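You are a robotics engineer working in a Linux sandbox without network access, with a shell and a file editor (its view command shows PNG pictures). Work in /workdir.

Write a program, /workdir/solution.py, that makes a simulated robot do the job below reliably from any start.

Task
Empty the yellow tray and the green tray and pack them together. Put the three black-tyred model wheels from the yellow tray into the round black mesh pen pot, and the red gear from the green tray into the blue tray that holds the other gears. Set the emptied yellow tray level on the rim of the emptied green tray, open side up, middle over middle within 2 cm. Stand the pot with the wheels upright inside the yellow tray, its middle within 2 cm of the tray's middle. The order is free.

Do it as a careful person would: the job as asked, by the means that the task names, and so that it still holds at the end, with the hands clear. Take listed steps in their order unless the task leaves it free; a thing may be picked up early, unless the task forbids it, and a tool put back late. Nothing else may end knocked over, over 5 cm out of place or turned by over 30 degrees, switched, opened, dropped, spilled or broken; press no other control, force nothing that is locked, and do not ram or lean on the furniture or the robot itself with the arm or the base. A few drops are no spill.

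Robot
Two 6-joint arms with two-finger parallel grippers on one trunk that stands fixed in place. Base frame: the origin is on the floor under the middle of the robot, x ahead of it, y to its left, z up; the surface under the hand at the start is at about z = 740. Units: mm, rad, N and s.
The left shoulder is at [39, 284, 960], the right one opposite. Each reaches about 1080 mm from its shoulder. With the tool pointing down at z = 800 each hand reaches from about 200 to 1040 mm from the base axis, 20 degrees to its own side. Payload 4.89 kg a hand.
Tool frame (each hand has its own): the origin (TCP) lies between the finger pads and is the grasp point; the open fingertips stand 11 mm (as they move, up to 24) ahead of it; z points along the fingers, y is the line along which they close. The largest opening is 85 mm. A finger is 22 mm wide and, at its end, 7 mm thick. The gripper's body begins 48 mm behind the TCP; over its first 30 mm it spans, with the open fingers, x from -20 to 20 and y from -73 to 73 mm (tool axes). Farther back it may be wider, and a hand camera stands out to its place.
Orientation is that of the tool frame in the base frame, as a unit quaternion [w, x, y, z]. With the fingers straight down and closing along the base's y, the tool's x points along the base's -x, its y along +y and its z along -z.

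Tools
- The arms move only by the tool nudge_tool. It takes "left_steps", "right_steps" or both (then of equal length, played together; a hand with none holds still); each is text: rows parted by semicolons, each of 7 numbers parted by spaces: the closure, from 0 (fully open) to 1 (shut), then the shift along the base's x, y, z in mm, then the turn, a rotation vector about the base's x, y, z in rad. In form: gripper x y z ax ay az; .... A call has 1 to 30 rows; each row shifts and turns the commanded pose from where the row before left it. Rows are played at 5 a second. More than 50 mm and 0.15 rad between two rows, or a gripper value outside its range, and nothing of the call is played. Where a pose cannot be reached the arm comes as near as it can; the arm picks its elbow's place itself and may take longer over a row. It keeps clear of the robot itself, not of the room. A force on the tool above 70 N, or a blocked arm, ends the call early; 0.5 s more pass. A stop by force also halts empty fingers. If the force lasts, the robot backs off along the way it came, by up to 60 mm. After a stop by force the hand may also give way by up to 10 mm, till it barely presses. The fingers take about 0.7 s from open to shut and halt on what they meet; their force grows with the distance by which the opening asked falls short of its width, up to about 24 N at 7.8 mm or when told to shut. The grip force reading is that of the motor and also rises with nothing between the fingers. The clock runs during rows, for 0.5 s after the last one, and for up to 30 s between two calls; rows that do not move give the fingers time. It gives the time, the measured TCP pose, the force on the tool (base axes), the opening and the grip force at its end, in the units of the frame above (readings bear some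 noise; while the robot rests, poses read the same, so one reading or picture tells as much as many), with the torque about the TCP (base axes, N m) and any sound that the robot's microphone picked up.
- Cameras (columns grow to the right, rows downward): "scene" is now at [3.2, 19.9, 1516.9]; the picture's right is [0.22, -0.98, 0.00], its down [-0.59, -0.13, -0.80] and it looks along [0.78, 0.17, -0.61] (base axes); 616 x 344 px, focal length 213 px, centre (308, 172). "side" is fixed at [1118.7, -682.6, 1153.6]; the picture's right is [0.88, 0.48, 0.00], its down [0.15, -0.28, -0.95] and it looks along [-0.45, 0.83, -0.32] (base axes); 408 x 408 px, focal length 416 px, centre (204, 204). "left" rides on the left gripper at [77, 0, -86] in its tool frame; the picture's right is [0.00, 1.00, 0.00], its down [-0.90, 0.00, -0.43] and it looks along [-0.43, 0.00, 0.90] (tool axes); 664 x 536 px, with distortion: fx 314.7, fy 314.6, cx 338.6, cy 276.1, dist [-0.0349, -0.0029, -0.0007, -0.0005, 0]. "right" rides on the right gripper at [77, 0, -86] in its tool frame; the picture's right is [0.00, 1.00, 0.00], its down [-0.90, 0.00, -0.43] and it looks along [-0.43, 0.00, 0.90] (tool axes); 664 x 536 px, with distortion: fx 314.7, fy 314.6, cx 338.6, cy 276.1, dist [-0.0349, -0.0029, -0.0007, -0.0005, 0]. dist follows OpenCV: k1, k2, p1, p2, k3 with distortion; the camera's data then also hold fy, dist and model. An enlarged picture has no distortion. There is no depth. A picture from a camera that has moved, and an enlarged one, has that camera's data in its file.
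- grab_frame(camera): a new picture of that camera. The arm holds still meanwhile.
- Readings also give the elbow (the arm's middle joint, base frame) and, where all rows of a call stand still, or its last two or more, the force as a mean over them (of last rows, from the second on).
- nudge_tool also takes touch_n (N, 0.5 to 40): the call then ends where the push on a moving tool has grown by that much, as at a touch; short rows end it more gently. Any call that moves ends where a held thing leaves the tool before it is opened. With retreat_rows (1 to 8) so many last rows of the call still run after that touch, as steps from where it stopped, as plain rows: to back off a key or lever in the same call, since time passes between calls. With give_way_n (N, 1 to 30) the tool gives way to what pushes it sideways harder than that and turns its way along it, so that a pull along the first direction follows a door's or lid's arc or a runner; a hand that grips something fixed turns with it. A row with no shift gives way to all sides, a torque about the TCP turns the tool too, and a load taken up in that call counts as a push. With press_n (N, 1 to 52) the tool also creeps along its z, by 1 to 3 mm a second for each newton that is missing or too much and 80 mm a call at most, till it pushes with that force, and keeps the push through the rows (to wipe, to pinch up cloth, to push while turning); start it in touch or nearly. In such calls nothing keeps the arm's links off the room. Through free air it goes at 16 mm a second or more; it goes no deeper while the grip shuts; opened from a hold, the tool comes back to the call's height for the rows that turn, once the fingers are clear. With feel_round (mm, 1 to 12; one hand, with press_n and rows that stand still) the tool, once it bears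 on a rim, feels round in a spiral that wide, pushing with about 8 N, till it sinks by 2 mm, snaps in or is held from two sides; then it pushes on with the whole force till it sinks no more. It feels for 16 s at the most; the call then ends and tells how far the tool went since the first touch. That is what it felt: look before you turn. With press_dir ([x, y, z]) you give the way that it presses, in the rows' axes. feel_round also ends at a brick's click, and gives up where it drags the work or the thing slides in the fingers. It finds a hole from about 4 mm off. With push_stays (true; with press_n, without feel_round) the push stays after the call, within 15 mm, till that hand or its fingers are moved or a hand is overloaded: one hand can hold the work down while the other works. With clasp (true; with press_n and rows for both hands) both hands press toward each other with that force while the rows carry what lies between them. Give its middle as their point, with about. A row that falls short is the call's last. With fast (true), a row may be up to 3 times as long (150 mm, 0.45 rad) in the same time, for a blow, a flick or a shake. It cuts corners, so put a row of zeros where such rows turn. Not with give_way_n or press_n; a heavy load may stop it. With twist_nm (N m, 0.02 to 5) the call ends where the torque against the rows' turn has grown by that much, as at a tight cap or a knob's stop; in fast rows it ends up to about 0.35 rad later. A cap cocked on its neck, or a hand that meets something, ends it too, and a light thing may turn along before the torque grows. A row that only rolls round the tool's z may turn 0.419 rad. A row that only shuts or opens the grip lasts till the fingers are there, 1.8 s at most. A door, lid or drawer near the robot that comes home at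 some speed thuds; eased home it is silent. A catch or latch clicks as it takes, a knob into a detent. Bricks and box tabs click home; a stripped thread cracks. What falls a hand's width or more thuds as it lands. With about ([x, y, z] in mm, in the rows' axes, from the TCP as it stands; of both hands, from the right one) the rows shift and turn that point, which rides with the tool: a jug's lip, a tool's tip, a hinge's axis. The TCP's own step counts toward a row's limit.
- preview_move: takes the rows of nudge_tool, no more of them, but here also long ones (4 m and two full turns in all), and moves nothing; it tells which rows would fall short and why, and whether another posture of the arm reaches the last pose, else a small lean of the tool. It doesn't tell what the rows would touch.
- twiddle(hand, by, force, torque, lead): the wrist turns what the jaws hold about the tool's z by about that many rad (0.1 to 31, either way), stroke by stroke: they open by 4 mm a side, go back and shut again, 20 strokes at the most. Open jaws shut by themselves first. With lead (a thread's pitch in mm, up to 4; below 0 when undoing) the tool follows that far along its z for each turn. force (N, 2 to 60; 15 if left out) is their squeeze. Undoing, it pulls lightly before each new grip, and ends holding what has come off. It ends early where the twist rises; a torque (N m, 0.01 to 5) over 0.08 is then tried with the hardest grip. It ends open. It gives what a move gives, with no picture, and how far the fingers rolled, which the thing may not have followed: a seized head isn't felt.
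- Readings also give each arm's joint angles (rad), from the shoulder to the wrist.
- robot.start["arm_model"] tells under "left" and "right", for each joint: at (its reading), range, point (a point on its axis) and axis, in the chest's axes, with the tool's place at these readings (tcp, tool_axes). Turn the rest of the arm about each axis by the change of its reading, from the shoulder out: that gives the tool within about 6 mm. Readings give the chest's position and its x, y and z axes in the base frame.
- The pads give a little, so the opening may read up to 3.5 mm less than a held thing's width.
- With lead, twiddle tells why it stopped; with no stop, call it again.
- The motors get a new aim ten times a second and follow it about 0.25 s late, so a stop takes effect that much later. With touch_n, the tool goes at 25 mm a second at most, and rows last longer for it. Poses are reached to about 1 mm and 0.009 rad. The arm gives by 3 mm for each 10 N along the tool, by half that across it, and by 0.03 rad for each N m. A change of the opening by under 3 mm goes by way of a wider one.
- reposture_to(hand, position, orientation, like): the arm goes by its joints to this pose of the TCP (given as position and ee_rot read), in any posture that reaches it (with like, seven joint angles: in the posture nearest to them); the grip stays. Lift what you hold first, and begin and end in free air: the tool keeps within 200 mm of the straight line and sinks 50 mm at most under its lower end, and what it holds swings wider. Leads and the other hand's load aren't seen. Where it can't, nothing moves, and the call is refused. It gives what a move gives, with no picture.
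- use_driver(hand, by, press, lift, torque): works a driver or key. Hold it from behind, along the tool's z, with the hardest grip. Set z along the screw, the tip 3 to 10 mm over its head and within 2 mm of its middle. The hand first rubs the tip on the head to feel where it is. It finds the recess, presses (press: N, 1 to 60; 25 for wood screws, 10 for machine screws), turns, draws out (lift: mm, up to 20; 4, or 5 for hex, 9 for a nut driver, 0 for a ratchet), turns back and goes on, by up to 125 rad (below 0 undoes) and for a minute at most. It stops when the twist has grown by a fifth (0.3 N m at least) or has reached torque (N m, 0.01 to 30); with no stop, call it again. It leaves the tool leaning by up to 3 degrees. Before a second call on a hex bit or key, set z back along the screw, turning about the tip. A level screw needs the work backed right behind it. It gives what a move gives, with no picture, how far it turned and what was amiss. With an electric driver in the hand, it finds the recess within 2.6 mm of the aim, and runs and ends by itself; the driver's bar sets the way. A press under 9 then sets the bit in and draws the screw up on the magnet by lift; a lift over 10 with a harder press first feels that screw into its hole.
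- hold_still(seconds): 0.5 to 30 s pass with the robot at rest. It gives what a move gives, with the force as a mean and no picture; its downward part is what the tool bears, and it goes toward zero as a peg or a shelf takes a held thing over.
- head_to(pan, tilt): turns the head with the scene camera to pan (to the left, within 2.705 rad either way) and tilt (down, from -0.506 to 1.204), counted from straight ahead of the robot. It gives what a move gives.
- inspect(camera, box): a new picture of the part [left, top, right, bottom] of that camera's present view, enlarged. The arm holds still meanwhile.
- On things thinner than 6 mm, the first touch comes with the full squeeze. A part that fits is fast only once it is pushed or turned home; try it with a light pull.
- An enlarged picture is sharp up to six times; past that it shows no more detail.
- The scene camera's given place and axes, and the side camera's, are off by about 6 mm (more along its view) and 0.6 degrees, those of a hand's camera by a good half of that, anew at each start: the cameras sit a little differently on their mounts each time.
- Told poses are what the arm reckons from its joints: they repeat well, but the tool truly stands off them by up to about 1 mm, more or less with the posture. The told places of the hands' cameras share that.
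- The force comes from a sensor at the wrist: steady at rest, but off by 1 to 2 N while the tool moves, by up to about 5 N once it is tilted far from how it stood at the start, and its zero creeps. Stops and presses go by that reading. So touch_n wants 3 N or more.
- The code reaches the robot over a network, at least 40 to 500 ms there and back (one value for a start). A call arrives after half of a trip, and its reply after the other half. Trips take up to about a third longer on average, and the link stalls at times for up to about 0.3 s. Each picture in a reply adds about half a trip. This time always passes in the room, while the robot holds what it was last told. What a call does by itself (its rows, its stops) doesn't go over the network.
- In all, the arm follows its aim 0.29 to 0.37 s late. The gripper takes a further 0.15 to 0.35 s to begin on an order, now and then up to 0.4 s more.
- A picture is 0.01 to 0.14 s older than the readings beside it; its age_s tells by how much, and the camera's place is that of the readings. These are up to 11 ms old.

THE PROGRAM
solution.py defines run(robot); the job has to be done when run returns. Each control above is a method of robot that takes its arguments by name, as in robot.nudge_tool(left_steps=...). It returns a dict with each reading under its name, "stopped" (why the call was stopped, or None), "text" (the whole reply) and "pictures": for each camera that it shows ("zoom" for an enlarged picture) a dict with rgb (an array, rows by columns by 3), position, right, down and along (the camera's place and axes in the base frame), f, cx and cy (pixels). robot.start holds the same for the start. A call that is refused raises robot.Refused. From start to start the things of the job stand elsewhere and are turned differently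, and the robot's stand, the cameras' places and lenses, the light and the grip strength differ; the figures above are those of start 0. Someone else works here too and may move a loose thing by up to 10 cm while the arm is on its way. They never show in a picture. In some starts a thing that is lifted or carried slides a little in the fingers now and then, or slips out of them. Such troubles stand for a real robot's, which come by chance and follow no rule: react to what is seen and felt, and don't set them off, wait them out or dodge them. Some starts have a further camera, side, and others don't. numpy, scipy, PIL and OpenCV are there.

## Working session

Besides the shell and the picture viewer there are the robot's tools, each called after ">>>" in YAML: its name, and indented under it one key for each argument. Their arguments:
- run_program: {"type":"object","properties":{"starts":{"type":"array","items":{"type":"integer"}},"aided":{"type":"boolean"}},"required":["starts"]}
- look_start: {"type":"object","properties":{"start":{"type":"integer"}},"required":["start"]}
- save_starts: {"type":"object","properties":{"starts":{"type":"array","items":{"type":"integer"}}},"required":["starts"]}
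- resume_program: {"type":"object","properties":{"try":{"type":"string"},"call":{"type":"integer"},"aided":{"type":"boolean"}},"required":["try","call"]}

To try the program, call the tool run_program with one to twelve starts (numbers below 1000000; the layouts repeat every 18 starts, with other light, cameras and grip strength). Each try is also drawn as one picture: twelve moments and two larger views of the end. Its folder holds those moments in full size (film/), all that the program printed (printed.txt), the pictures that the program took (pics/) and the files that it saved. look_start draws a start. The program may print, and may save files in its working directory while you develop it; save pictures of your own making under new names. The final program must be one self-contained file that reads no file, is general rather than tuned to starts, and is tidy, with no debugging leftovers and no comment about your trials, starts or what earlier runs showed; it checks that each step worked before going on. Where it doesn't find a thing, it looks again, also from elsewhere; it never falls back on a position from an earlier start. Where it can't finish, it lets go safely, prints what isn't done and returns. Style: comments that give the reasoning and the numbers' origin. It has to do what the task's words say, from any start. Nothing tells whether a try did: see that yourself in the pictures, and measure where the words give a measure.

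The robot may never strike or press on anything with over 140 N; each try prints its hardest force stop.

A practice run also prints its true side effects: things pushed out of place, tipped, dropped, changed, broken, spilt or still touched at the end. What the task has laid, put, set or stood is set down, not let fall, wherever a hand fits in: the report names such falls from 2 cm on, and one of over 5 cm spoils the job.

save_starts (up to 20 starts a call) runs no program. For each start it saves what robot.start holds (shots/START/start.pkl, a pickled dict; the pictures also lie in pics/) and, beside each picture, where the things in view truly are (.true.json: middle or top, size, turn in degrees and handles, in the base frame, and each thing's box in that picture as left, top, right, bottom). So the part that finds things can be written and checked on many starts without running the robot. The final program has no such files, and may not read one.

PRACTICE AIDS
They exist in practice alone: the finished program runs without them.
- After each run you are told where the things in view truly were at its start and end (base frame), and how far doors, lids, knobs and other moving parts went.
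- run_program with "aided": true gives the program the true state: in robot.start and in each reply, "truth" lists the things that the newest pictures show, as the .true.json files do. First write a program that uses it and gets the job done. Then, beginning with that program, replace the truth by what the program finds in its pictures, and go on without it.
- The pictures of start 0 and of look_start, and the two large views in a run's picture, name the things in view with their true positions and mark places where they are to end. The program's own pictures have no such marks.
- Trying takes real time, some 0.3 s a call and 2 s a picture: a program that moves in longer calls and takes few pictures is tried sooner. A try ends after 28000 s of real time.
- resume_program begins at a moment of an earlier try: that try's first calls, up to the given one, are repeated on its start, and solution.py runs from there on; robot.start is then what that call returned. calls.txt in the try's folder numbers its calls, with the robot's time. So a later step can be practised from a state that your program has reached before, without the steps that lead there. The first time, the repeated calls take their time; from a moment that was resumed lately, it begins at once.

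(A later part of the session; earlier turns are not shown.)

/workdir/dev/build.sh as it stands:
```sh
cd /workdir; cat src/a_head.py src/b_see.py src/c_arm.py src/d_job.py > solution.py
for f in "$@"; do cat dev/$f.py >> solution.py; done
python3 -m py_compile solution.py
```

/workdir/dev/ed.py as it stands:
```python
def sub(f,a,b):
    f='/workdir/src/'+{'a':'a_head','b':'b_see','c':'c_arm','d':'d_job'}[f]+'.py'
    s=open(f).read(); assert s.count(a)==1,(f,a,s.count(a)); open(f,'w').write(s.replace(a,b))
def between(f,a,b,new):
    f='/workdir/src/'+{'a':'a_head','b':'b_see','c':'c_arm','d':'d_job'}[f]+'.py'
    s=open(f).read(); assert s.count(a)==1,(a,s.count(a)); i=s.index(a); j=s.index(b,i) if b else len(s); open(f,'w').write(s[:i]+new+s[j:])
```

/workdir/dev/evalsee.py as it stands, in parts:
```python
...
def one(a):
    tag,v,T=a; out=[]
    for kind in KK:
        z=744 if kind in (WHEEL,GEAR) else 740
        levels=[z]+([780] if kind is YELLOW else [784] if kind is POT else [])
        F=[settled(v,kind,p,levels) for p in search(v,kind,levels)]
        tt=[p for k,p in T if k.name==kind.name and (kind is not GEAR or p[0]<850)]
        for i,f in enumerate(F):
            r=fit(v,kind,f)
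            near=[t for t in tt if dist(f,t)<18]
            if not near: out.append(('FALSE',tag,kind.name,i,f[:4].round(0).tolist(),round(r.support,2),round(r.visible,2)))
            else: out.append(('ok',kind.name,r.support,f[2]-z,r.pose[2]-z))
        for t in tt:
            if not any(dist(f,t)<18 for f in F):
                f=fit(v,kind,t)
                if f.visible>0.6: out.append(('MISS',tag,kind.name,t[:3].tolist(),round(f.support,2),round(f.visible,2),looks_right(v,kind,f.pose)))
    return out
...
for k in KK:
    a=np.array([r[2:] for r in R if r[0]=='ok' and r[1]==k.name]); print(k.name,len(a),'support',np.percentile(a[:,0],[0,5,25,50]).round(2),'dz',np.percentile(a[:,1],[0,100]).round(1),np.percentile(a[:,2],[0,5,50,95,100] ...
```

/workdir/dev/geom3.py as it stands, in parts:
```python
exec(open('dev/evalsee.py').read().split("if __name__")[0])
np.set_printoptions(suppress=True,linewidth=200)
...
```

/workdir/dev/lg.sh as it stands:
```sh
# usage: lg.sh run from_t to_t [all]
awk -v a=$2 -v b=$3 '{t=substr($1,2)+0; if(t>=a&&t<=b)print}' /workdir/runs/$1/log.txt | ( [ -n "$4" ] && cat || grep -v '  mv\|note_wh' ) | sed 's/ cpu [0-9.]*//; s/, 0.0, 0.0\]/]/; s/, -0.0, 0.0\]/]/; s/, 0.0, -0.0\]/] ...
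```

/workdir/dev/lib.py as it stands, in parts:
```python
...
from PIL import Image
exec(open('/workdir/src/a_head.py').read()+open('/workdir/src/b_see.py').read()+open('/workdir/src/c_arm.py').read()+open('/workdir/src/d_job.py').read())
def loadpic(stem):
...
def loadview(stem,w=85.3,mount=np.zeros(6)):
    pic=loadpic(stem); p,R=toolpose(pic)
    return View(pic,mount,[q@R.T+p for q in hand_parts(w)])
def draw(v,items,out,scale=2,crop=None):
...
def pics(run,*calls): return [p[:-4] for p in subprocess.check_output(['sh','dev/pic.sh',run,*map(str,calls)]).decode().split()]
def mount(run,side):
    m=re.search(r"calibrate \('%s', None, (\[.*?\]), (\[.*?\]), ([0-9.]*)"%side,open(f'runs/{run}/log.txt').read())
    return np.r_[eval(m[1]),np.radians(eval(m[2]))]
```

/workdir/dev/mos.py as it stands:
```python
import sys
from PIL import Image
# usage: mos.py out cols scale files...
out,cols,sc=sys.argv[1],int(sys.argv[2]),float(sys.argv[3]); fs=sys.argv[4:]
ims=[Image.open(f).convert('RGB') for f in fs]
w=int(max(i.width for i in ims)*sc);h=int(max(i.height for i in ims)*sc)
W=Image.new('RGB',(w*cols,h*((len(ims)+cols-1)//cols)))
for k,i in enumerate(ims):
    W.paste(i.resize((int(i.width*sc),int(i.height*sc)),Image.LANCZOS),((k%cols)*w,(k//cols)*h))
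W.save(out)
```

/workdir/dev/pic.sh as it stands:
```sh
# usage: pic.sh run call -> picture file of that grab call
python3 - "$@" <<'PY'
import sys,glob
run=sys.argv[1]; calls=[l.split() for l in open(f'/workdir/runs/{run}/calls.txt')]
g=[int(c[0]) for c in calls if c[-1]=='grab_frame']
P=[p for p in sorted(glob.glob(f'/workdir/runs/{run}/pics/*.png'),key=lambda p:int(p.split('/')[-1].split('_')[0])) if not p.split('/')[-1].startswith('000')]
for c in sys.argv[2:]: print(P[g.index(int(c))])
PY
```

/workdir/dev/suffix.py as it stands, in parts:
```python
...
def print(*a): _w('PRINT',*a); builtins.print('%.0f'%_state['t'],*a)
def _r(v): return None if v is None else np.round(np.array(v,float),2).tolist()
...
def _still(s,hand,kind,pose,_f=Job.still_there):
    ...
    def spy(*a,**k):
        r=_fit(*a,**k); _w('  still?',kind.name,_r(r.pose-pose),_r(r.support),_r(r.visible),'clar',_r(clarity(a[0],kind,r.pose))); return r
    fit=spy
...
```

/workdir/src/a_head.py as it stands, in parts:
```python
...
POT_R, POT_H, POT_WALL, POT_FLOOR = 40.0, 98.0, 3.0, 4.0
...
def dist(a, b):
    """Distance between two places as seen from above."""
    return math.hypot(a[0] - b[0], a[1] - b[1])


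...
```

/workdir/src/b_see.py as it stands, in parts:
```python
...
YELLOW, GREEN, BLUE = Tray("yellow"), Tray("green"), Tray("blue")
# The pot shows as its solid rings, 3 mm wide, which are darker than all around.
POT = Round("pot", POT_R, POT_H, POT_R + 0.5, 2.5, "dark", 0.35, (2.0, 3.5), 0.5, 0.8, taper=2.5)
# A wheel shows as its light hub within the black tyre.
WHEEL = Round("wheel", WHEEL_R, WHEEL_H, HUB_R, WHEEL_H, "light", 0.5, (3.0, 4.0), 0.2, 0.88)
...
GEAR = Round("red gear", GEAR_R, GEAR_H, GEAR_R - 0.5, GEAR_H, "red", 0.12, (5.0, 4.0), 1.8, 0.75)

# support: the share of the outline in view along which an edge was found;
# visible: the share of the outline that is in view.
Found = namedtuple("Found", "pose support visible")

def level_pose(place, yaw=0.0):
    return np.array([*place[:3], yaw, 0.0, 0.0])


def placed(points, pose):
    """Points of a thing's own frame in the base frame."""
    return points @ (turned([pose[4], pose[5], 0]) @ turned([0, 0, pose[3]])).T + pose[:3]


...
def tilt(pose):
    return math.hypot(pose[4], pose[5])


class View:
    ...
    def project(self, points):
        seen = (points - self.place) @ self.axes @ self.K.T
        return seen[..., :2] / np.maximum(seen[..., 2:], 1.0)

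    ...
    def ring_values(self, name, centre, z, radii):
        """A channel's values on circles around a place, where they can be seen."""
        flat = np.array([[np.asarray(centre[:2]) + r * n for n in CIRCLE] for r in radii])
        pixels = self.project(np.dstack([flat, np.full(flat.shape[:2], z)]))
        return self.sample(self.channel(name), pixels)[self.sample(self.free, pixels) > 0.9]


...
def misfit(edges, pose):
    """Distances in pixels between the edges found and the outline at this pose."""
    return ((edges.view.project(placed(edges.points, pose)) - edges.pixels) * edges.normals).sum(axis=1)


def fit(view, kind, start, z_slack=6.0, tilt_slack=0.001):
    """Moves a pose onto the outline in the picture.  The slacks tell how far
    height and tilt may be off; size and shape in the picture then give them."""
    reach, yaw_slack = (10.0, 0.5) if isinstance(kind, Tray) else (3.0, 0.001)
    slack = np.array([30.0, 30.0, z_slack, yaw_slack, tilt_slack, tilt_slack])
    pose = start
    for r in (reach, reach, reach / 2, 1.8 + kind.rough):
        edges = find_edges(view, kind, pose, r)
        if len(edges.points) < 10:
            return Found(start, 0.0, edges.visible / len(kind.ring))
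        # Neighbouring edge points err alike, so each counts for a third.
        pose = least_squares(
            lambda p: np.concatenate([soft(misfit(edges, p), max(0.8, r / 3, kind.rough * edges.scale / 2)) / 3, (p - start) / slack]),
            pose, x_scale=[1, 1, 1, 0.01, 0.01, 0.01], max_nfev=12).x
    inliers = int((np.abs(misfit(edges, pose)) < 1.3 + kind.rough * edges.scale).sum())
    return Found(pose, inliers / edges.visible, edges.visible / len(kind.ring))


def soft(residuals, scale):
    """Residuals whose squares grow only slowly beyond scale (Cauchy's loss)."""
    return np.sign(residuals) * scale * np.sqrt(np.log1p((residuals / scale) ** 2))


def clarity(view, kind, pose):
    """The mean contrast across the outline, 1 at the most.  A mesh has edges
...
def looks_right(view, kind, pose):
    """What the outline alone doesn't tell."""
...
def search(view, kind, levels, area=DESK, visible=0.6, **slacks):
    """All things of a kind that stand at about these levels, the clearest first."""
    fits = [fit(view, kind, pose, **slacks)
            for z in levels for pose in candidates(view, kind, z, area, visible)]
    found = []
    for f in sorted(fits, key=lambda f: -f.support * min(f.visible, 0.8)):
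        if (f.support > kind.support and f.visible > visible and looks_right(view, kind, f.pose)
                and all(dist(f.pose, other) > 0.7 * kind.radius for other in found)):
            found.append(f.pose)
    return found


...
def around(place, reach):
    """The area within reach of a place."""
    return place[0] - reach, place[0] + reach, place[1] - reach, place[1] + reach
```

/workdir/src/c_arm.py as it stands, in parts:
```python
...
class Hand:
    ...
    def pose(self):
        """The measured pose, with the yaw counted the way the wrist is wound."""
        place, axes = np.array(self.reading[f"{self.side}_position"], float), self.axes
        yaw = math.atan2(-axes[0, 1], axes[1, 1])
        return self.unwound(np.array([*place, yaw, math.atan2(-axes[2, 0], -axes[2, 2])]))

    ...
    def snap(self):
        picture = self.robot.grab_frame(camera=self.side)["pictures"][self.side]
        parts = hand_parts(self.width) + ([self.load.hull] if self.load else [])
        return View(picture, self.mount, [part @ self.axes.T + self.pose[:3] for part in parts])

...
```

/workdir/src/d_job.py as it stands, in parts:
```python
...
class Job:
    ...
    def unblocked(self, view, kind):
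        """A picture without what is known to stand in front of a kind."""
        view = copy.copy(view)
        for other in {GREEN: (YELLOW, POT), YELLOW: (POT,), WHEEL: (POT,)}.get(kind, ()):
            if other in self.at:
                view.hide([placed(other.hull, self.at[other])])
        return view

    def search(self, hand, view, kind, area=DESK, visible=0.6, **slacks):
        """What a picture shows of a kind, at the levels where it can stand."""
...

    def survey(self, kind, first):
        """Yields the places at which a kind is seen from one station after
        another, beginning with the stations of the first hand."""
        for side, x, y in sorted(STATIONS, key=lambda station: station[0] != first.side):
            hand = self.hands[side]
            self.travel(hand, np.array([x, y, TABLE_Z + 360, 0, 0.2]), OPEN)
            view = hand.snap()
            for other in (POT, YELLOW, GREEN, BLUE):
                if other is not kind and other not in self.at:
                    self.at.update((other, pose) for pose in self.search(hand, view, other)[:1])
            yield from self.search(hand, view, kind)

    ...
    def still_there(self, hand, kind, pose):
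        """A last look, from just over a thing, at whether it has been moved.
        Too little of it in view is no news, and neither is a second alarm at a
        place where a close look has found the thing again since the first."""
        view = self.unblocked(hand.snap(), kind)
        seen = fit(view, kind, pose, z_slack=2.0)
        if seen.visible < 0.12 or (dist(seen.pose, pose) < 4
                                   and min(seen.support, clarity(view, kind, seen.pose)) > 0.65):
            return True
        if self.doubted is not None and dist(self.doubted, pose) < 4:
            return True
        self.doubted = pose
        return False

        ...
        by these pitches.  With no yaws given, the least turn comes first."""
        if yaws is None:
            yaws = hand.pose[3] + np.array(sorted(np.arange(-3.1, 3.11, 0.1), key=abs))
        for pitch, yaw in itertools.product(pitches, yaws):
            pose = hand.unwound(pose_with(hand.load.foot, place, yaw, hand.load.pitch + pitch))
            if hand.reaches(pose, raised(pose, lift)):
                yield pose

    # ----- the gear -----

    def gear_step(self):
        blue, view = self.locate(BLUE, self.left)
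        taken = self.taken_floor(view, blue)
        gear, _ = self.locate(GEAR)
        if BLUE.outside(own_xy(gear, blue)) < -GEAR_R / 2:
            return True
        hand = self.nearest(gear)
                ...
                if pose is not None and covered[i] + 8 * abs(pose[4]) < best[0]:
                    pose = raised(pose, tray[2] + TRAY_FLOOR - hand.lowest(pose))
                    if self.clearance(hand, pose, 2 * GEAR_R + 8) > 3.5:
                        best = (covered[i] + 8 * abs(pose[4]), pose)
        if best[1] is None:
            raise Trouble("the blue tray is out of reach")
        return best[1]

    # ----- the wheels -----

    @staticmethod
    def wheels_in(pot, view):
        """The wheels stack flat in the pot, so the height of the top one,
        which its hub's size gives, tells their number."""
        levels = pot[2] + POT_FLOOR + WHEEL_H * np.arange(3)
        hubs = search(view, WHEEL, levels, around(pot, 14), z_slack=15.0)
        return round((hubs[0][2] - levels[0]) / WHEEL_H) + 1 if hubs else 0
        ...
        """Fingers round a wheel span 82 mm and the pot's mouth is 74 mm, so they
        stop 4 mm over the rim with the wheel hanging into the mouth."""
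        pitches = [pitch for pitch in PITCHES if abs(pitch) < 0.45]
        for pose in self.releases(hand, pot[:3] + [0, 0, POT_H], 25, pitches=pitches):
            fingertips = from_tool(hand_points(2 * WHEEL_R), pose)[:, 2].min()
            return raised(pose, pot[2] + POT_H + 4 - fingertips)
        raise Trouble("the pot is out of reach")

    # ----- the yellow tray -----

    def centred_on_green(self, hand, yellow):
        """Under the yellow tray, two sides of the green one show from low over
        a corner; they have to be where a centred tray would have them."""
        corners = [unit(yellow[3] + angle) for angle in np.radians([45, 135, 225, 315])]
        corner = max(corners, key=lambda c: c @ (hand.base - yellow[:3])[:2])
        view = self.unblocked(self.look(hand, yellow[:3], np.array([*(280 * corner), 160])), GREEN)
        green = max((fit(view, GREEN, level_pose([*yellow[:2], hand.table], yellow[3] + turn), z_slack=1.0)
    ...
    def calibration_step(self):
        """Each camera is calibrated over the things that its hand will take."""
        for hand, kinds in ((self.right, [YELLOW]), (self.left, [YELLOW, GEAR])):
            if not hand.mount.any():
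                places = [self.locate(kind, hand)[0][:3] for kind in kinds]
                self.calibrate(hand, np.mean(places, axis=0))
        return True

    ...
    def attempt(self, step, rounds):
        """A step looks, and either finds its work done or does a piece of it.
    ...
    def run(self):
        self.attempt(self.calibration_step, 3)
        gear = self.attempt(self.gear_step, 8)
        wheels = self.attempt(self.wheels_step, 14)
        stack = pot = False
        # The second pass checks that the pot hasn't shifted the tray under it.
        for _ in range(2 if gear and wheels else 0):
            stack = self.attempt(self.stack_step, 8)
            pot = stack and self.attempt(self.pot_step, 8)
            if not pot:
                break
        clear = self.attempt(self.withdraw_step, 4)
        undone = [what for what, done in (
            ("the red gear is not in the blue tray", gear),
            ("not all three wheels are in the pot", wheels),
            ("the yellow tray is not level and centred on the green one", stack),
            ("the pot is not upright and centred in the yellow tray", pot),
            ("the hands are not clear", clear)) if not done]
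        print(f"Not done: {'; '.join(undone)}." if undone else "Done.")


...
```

View /workdir/dev/m.png

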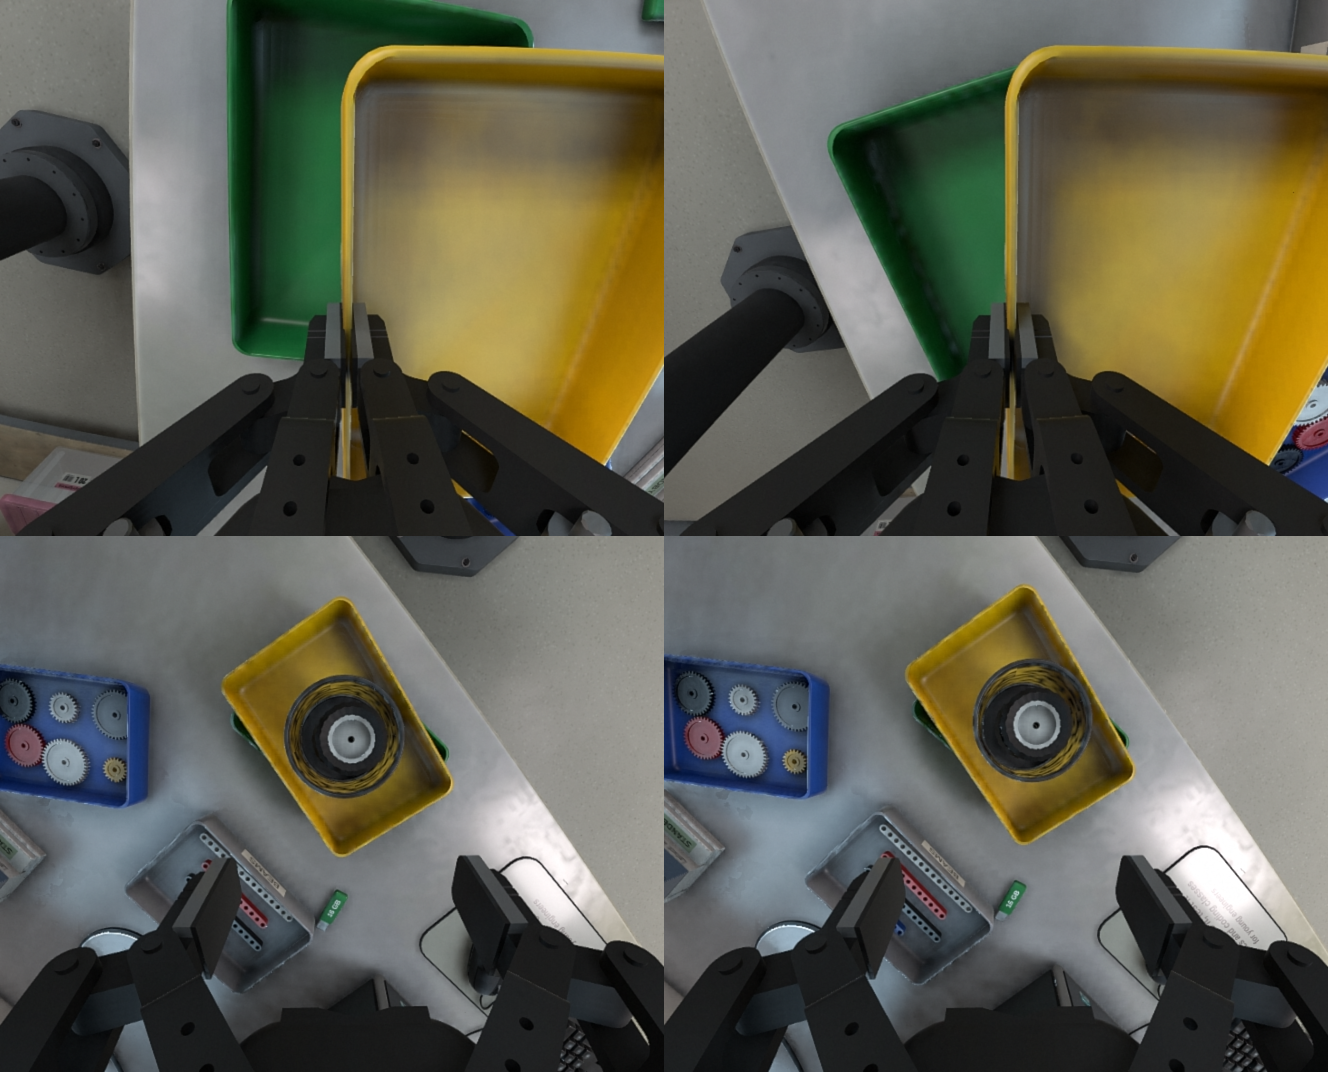

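```bash
cd /workdir && cat > /tmp/t.py <<'EOF'
exec(open('/workdir/dev/lib.py').read())
import glob
for run in sorted(glob.glob('runs/01[23]_*')):
    run=run[5:]
    for l in open(f'runs/{run}/log.txt'):
        m=re.match(r"\[\d+ #(\d+)\] close_look \('(\w+)', 'pot', (\[.*\])\)",l)
        if not m: continue
        v=loadview(pics(run,m[1])[0],85,mount(run,m[2])); P=np.array(eval(m[3])); 
        if tilt(P)>0.01: P=level_pose([738,334,784])
        f=fit(v,POT,P); pose=f.pose
        rim=(POT_R-POT_WALL/2,)
        def mid(c,r,z=pose[2]+POT_H): return np.median(v.ring_values(c,pose,z,r))
        sh=lambda r,**k:(math.exp(mid('light',r,**k))-8)/v.grey
        print(run[4:],m[1],round(P[2]),'sup %.2f clar %.2f dz %.1f'%(f.support,clarity(v,POT,pose),pose[2]-P[2]),'rim %.2f base %.2f'%(sh(rim),sh((28,33,37),z=pose[2])),np.round([mid(c,rim) for c in ('yellow','green','blue')],2),looks_right(v,POT,pose))
EOF
export OMP_NUM_THREADS=1; python3 /tmp/t.py > /tmp/o.txt; sort -k5 -n /tmp/o.txt | head -8; echo; sort -k7 -n /tmp/o.txt | head -5; echo; sort -k11 -n /tmp/o.txt | tail -4; echo;  sort -k13 -n /tmp/o.txt | tail -8; grep False /tmp/o.txt; wc -l /tmp/o.txt; grep ' 153 ' /tmp/o.txt
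```

```text
start1 153 784 sup 0.79 clar 0.78 dz 0.2 rim 0.40 base 0.24 [0.   0.   0.01] True
start1 174 784 sup 0.81 clar 0.76 dz 0.8 rim 0.43 base 0.25 [0. 0. 0.] True
start1 168 784 sup 0.83 clar 0.83 dz 0.1 rim 0.40 base 0.25 [0.   0.   0.01] True
start7 147 784 sup 0.83 clar 0.74 dz -0.4 rim 0.43 base 0.27 [0. 0. 0.] True
start7 118 739 sup 0.86 clar 0.88 dz -0.8 rim 0.45 base 0.28 [0.   0.   0.01] True
start7 153 784 sup 0.89 clar 0.78 dz -0.2 rim 0.40 base 0.27 [0. 0. 0.] True
start7 120 739 sup 0.90 clar 0.90 dz -0.3 rim 0.49 base 0.28 [0.   0.   0.01] True
start5 147 783 sup 0.92 clar 0.94 dz 0.7 rim 0.38 base 0.24 [0. 0. 0.] True

start4 79 739 sup 1.00 clar 0.73 dz 1.7 rim 0.38 base 0.20 [0. 0. 0.] True
start7 147 784 sup 0.83 clar 0.74 dz -0.4 rim 0.43 base 0.27 [0. 0. 0.] True
start1 174 784 sup 0.81 clar 0.76 dz 0.8 rim 0.43 base 0.25 [0. 0. 0.] True
start1 153 784 sup 0.79 clar 0.78 dz 0.2 rim 0.40 base 0.24 [0.   0.   0.01] True
start4 92 739 sup 1.00 clar 0.78 dz 1.3 rim 0.34 base 0.20 [0. 0. 0.] True

start7 93 739 sup 1.00 clar 0.94 dz -0.3 rim 0.47 base 0.28 [0.   0.   0.01] True
start7 120 739 sup 0.90 clar 0.90 dz -0.3 rim 0.49 base 0.28 [0.   0.   0.01] True
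start7 54 739 sup 1.00 clar 0.98 dz 0.1 rim 0.49 base 0.43 [0.   0.   0.01] True
start7 80 739 sup 0.99 clar 0.95 dz 0.3 rim 0.53 base 0.24 [0.   0.   0.01] True

start2 54 739 sup 1.00 clar 1.00 dz 1.6 rim 0.36 base 0.31 [0. 0. 0.] True
start8 54 740 sup 1.00 clar 1.00 dz 2.4 rim 0.35 base 0.32 [0. 0. 0.] True
start4 52 739 sup 1.00 clar 0.88 dz 1.0 rim 0.35 base 0.33 [0. 0. 0.] True
start6 54 739 sup 1.00 clar 1.00 dz 1.0 rim 0.41 base 0.36 [0.   0.   0.01] True
start1 54 739 sup 1.00 clar 1.00 dz 0.4 rim 0.43 base 0.38 [0.   0.   0.01] True
start1 112 739 sup 0.99 clar 1.00 dz 1.0 rim 0.44 base 0.39 [0.   0.   0.01] True
start5 54 739 sup 1.00 clar 1.00 dz 0.5 rim 0.45 base 0.40 [0.   0.   0.01] True
start7 54 739 sup 1.00 clar 0.98 dz 0.1 rim 0.49 base 0.43 [0.   0.   0.01] True
91 /tmp/o.txt
start1 153 784 sup 0.79 clar 0.78 dz 0.2 rim 0.40 base 0.24 [0.   0.   0.01] True
start2 153 783 sup 0.99 clar 0.87 dz -2.2 rim 0.42 base 0.25 [0.04 0.   0.  ] True
start5 153 783 sup 0.92 clar 0.97 dz 0.0 rim 0.40 base 0.23 [0. 0. 0.] True
start6 153 784 sup 0.93 clar 0.98 dz 1.3 rim 0.38 base 0.21 [0. 0. 0.] True
start7 153 784 sup 0.89 clar 0.78 dz -0.2 rim 0.40 base 0.27 [0. 0. 0.] True
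```

```bash
cd /workdir && cat > /tmp/e.py <<'EOF'
exec(open('dev/ed.py').read())
sub('b','''# support: the share of the outline in view along which an edge was found;
# visible: the share of the outline that is in view.
Found = namedtuple("Found", "pose support visible")''','''# visible: the share of the outline that is in view; support: the share of that
# along which an edge was found; clarity: the mean contrast across it.
Found = namedtuple("Found", "pose visible support clarity")''')
sub('b','''            return Found(start, 0.0, edges.visible / len(kind.ring))
        # Neighbouring edge points err alike, so each counts for a third.
        pose = least_squares(
            lambda p: np.concatenate([soft(misfit(edges, p), max(0.8, r / 3, kind.rough * edges.scale / 2)) / 3, (p - start) / slack]),
''','''            return Found(start, edges.visible / len(kind.ring), 0.0, 0.0)
        # Neighbouring edge points err alike, so each counts for a third.
        scatter = max(0.8, r / 3, kind.rough * edges.scale / 2)
        pose = least_squares(
            lambda p: np.concatenate([soft(misfit(edges, p), scatter) / 3, (p - start) / slack]),
''')
sub('b','''    return Found(pose, inliers / edges.visible, edges.visible / len(kind.ring))''','''    return Found(pose, edges.visible / len(kind.ring), inliers / edges.visible, clarity(view, kind, pose))''')
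sub('b','''    for f in sorted(fits, key=lambda f: -f.support * min(f.visible, 0.8)):
        if (f.support > kind.support and f.visible > visible and looks_right(view, kind, f.pose)
                and all(dist(f.pose, other) > 0.7 * kind.radius for other in found)):''','''    for f in sorted(fits, key=lambda f: -(f.support + f.clarity) * min(f.visible, 0.8)):
        if (f.visible > visible and f.support > kind.support and f.clarity > 0.55
                and looks_right(view, kind, f.pose)
                and all(dist(f.pose, other) > 0.7 * kind.radius for other in found)):''')
sub('b','0.35, (2.0, 3.5), 0.5, 0.8, taper=2.5)','0.35, (2.0, 3.5), 0.5, 0.68, taper=2.5)')
sub('d','''        view = self.unblocked(hand.snap(), kind)
        seen = fit(view, kind, pose, z_slack=2.0)
        if seen.visible < 0.12 or (dist(seen.pose, pose) < 4
                                   and min(seen.support, clarity(view, kind, seen.pose)) > 0.65):
            return True
''','''        seen = fit(self.unblocked(hand.snap(), kind), kind, pose, z_slack=2.0)
        shift = (placed(kind.hull, seen.pose) - placed(kind.hull, pose))[:, :2]
        if seen.visible < 0.12 or (np.linalg.norm(shift, axis=1).max() < 4
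                                   and seen.support > (1 if isinstance(kind, Tray) else 0.8) * kind.support
                                   and seen.clarity > 0.7):
            return True
''')
s=open('dev/suffix.py').read()
s=s.replace("_r(clarity(a[0],kind,r.pose))","_r(r.clarity)")
open('dev/suffix.py','w').write(s)
s=open('dev/evalsee.py').read()
s=s.replace("round(r.support,2),round(r.visible,2)))","round(r.support,2),round(r.visible,2),'cl',round(r.clarity,2)))").replace("f[2]-z,r.pose[2]-z))","f[2]-z,r.pose[2]-z,r.clarity))").replace("round(f.visible,2),looks_right","round(f.visible,2),'cl',round(f.clarity,2),looks_right").replace("np.percentile(a[:,2],[0,5,50,95,100]).round(1))","np.percentile(a[:,2],[0,5,50,95,100]).round(1),'clar',np.percentile(a[:,3],[0,5,25,50]).round(2))")
open('dev/evalsee.py','w').write(s)
EOF
python3 /tmp/e.py; export OMP_NUM_THREADS=1; python3 dev/evalsee.py yp > /tmp/ev1.txt 2>&1 & python3 dev/evalsee.py wrgb > /tmp/ev2.txt 2>&1; wait; cat /tmp/ev1.txt /tmp/ev2.txt
```

```text
FALSE 007_start11right0 pot 1 [764.0, 26.0, 784.0, 0.0] 0.64 0.78 cl 0.57
FALSE 007_start17right2 pot 0 [859.0, 237.0, 784.0, 0.0] 0.72 0.64 cl 0.64
FALSE 009left5 yellow tray 1 [649.0, 38.0, 795.0, 3.0] 0.76 0.62 cl 0.78
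FALSE 009left5 pot 0 [793.0, -197.0, 740.0, 0.0] 0.93 0.78 cl 0.84
MISS 009left5 pot [802.0, -217.0, 740.0] 0.45 0.61 cl 0.29 True
MISS shots/4left0 pot [726.0, -171.0, 740.0] 0.64 0.65 cl 0.87 True
FALSE shots/1020right0 pot 1 [728.0, 50.0, 740.0, -0.0] 0.72 0.69 cl 0.76
yellow tray 118 support [0.78 0.85 0.88 0.97] dz [0. 0.] [-10.7  -9.9  -4.7   1.5   5.3] clar [0.84 0.85 0.89 0.98]
pot 60 support [0.75 0.85 0.94 1.  ] dz [0. 0.] [-2.6 -1.1  4.3  8.2  8.8] clar [0.78 0.86 0.96 1.  ]
MISS 007_start11left3 wheel [766.0, 50.0, 744.0] 0.78 1.0 cl 0.62 True
MISS 007_start15left3 wheel [816.0, 50.0, 744.0] 0.82 1.0 cl 0.74 True
MISS 007_start17left3 wheel [716.0, 100.0, 744.0] 0.82 1.0 cl 0.62 True
MISS 007_start9left3 wheel [766.0, 100.0, 744.0] 0.83 1.0 cl 0.81 True
MISS shots/15left0 red gear [790.0, 250.0, 744.0] 0.68 1.0 cl 0.27 False
MISS shots/16left0 red gear [828.0, 103.0, 744.0] 0.0 1.0 cl 0.0 False
MISS shots/1020right0 green tray [740.0, 300.0, 740.0] 0.88 0.61 cl 0.89 True
MISS shots/1027left0 blue tray [969.0, 128.0, 740.0] 0.79 0.62 cl 0.77 True
wheel 318 support [0.9 1.  1.  1. ] dz [0. 0.] [-6.7 -4.6  0.5  2.5  3.6] clar [0.92 0.97 1.   1.  ]
red gear 93 support [0.88 1.   1.   1.  ] dz [0. 0.] [-5.5 -2.2  0.7  6.7  9.5] clar [0.78 0.93 1.   1.  ]
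green tray 81 support [0.74 0.83 0.87 0.88] dz [-13.9   0. ] [-17.3 -13.6  -4.9   0.7   5.3] clar [0.72 0.78 0.86 0.88]
blue tray 55 support [0.75 0.84 0.94 0.99] dz [0. 0.] [-10.8  -9.4  -1.6   3.2   6.9] clar [0.71 0.79 0.86 0.97]
```

```bash
cd /workdir && cat > /tmp/t.py <<'EOF'
exec(open('/workdir/dev/lib.py').read())
for i,(run,n,P) in enumerate((('013_start1',153,[738,334,784]),('013_start7',147,[688,247,784]),('013_start7',118,[715,-339,740]))):
    v=loadview(pics(run,n)[0],85,mount(run,'left' if i<2 else 'right')); f=fit(v,POT,level_pose(P)); print(f)
    c=v.project(f.pose[:3]+[0,0,98]).astype(int)
    draw(v,[(POT,f.pose)],f'/tmp/o{i}.png',4,(c[0]-72,c[1]-72,c[0]+72,c[1]+72))
EOF
python3 /tmp/t.py; python3 dev/mos.py dev/m.png 3 1 /tmp/o0.png /tmp/o1.png /tmp/o2.png
```

```text
Found(pose=array([ 7.39436018e+02,  3.33163709e+02,  7.84231520e+02,  1.68595758e-10,
       -1.25484458e-07, -3.52071143e-07]), visible=1.0, support=0.7916666666666666, clarity=np.float64(0.7793028089735243))
Found(pose=array([ 6.88870230e+02,  2.46945596e+02,  7.83186565e+02, -1.34047016e-09,
       -6.22843060e-07,  3.11971684e-07]), visible=1.0, support=0.8333333333333334, clarity=np.float64(0.7366142802768283))
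Found(pose=array([ 7.14037870e+02, -3.41737536e+02,  7.38724453e+02, -7.97475409e-11,
        1.33323225e-07, -9.81360621e-08]), visible=1.0, support=0.8611111111111112, clarity=np.float64(0.8813390731811523))
```

View /workdir/dev/m.png

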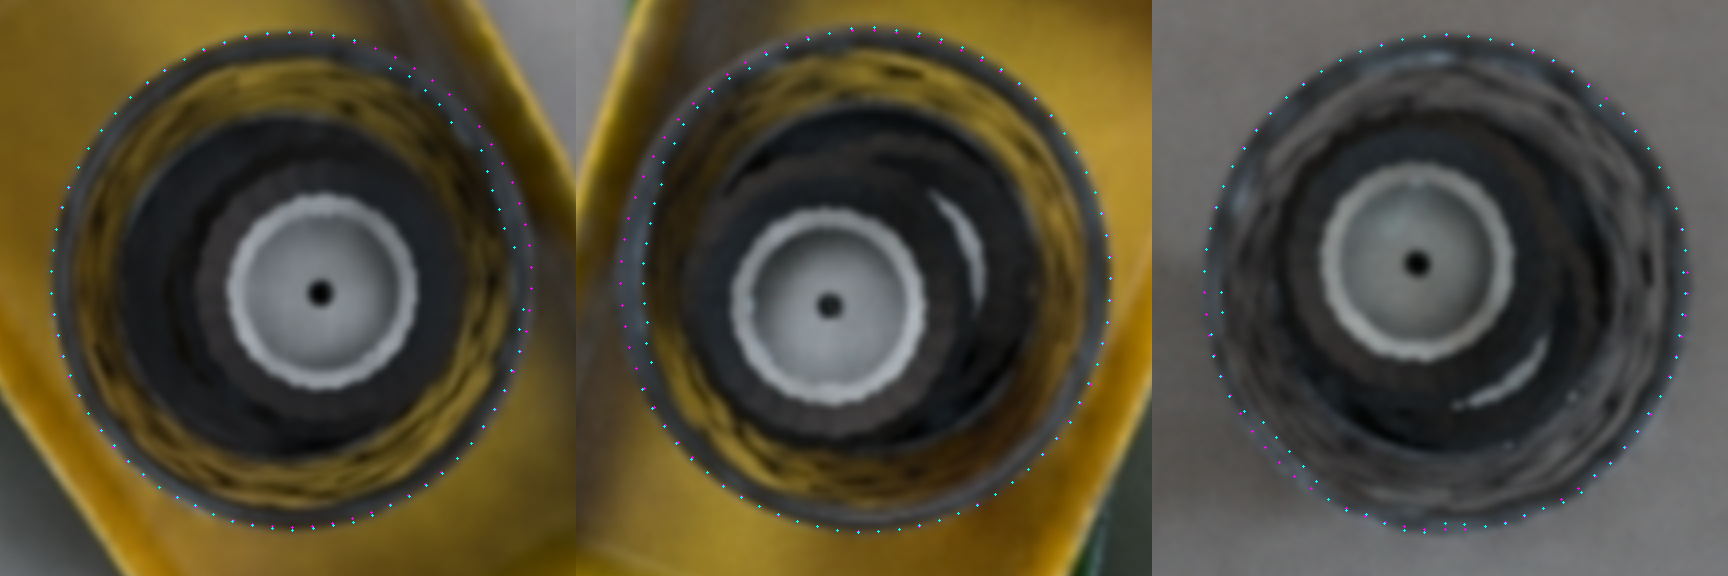

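```bash
cd /workdir && cat > /tmp/e.py <<'EOF'
exec(open('dev/ed.py').read())
sub('b','''# The pot shows as its solid rings, 3 mm wide, which are darker than all around.
''','''# The pot shows as its solid rings, 3 mm wide, which are darker than all around
# but a tray's shaded wall.
''')
sub('d','''                    self.at.update((other, pose) for pose in self.search(hand, view, other)[:1])
''','''                    # No close look checks these, so more of them has to show.
                    self.at.update((other, pose) for pose in self.search(hand, view, other, visible=0.85)[:1])
''')
sub('d','''((self.right, [YELLOW]), (self.left, [YELLOW, GEAR]))''','''((self.left, [YELLOW, GEAR]), (self.right, [YELLOW]))''')
sub('d','''        gear = self.attempt(self.gear_step, 8)
        wheels = self.attempt(self.wheels_step, 14)
''','''        wheels = self.attempt(self.wheels_step, 14)
        gear = self.attempt(self.gear_step, 8)
''')
sub('d','''            ("the red gear is not in the blue tray", gear),
            ("not all three wheels are in the pot", wheels),
''','''            ("not all three wheels are in the pot", wheels),
            ("the red gear is not in the blue tray", gear),
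''')
# put the wheels' section before the gear's
s=open('src/d_job.py').read()
g=s.index('    # ----- the gear -----'); w=s.index('    # ----- the wheels -----'); y=s.index('    # ----- the yellow tray -----')
open('src/d_job.py','w').write(s[:g]+s[w:y]+s[g:w]+s[y:])
EOF
python3 /tmp/e.py; W=200 sh dev/lg.sh 013_start8 60 260 | grep -v 'still? wheel\|yellow tray'
```

```text
[61 #28] calibrate ('left', None, [1.42, 0.85, 3.56], [0.07, 0.09, 0.18], 739.13)
[66 #30] close_look ('left', 'blue tray', [1025.95, 67.34, 739.13, 0.65])
[69 #32] close_look ('left', 'red gear', [790.44, 250.41, 743.13, 0.0])
[72 #34] close_look ('left', 'green tray', [791.25, 250.17, 739.13, 1.57])
[72 #34] best_grasp ([790.44, 250.41, 765.78, -0.05, -0.0], 58.0, 6.0)
[79 #36]   still? red gear [-1.99, -0.55, 2.82, 0.0] 1.0 1.0 clar 1.0
[85 #38]   TRUE [('spare ', (790.0, 251.0, 760.0), -90.0, 0), ('thirty', (790.0, 251.0, 747.0), 0, 0)]
[88 #40]   TRUE [('thirty', (790.0, 249.0, 747.0), 0, 1)]
[88 #40] gear_release [990.55, 47.99, 774.39, -0.62, 0.5]
[92 #41]   TRUE [('thirty', (997.0, 42.0, 824.0), 0, 28)]
[92 #42]   still? blue tray [-0.78, -0.02, -0.07, -0.0] 0.97 0.77 clar 0.81
[98 #43]   TRUE [('thirty', (960.0, 56.0, 747.0), 0, 0), ('thirty', (998.0, 42.0, 763.0), 0, 26)]
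[99 #44]   TRUE [('thirty', (960.0, 56.0, 747.0), 0, 1)]
[100 #45]   TRUE [('thirty', (998.0, 42.0, 764.0), 0, 26)]
[102 #46]   TRUE [('thirty', (996.0, 32.0, 750.0), 0, 8)]
[109 #49] close_look ('left', 'blue tray', [1025.66, 67.2, 739.13, 0.64])
[112 #51] close_look ('left', 'red gear', [996.68, 32.38, 743.13, -0.0])
[122 #54] close_look ('right', 'pot', [936.26, -131.15, 739.92, 0.0])
[122 #54] wheels_in 0
[125 #56] best_grasp ([765.68, -10.05, 771.73, 0.31, -0.0], 68.0, 5.99)
[138 #60]   TRUE [('model ', (764.0, -11.0, 755.0), 0, 0), ('model ', (816.0, -71.0, 755.0), 0, 0), ('model ', (816.0, 49.0, 755.0), 0, 0), ('wheels', (790.0, -11.0, 760.0), -90.0, 0)]
[144 #61]   TRUE [('model ', (936.0, -131.0, 882.0), 0, 6)]
[144 #62]   still? pot [0.95, 0.94, 0.3, 0.0] 0.92 0.56 clar 1.0
[148 #63]   TRUE [('model ', (936.0, -130.0, 845.0), 0, 5)]
[150 #64]   TRUE [('model ', (935.0, -132.0, 755.0), 0, 0)]
[153 #67] close_look ('right', 'pot', [936.27, -130.97, 739.92, -0.0])
[153 #67] wheels_in 1
[156 #69] best_grasp ([807.48, -59.32, 771.73, -0.84, -0.0], 68.0, 1.26)
[173 #74]   TRUE [('model ', (817.0, -70.0, 755.0), 0, 0), ('wheels', (791.0, -10.0, 760.0), -90.0, 0)]
[176 #75]   TRUE [('model ', (935.0, -130.0, 882.0), 0, 6)]
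[176 #76]   still? pot [0.5, -1.02, 0.32, -0.0] 0.76 0.46 clar 0.99
[180 #77]   TRUE [('model ', (935.0, -130.0, 847.0), 0, 6)]
[181 #78]   TRUE [('model ', (929.0, -127.0, 777.0), 0, 0), ('model ', (934.0, -132.0, 755.0), 0, 0)]
[186 #81] close_look ('right', 'pot', [935.54, -130.9, 739.92, 0.0])
[186 #81] wheels_in 2
[189 #83] best_grasp ([807.66, 38.59, 771.73, 0.84, -0.0], 68.0, 1.39)
[204 #87]   TRUE [('model ', (817.0, 49.0, 755.0), 0, 0), ('wheels', (791.0, -11.0, 760.0), -90.0, 0)]
[208 #88]   TRUE [('model ', (934.0, -132.0, 881.0), 0, 6)]
[208 #89]   still? pot [-0.02, 0.83, 0.28, 0.0] 0.58 0.46 clar 1.0
[213 #90]   TRUE [('model ', (879.0, -126.0, 943.0), 0, 0)]
[213 #91] close_look ('right', 'pot', [935.82, -130.69, 739.92, 0.0])
[217 #92]   TRUE [('model ', (935.0, -132.0, 882.0), 0, 6)]
[217 #93]   still? pot [-0.36, -0.77, 0.51, -0.0] 0.71 0.47 clar 1.0
[221 #94]   TRUE [('model ', (937.0, -132.0, 847.0), 0, 5)]
[222 #95]   TRUE [('model ', (930.0, -125.0, 777.0), 0, 0), ('model ', (935.0, -138.0, 799.0), 0, 0)]
[227 #98] close_look ('right', 'pot', [935.95, -130.69, 739.92, -0.0])
[227 #98] wheels_in 3
[245 #105] close_look ('left', 'green tray', [791.06, 250.47, 739.13, 1.57])
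[245 #105] best_grasp ([728.61, -11.27, 776.27, -1.57, -0.0], 24, 5.77)
[257 #109]   TRUE [('wheels', (792.0, -11.0, 760.0), -90.0, 0)]
```

```bash
cd /workdir && cat > /tmp/e.py <<'EOF'
exec(open('dev/ed.py').read())
sub('d','''        if seen.visible < 0.12 or (np.linalg.norm(shift, axis=1).max() < 4
                                   and seen.support > (1 if isinstance(kind, Tray) else 0.8) * kind.support
                                   and seen.clarity > 0.7):
            return True
''','''        # The pot's mesh draws the edge search astray, so there clarity has to tell.
        clear = seen.clarity > 0.7 and (kind is POT or seen.support > 0.85)
        if seen.visible < 0.12 or (clear and np.linalg.norm(shift, axis=1).max() < 4):
            return True
''')
EOF
python3 /tmp/e.py; sh dev/build.sh suffix
```

```text
(no output)
```

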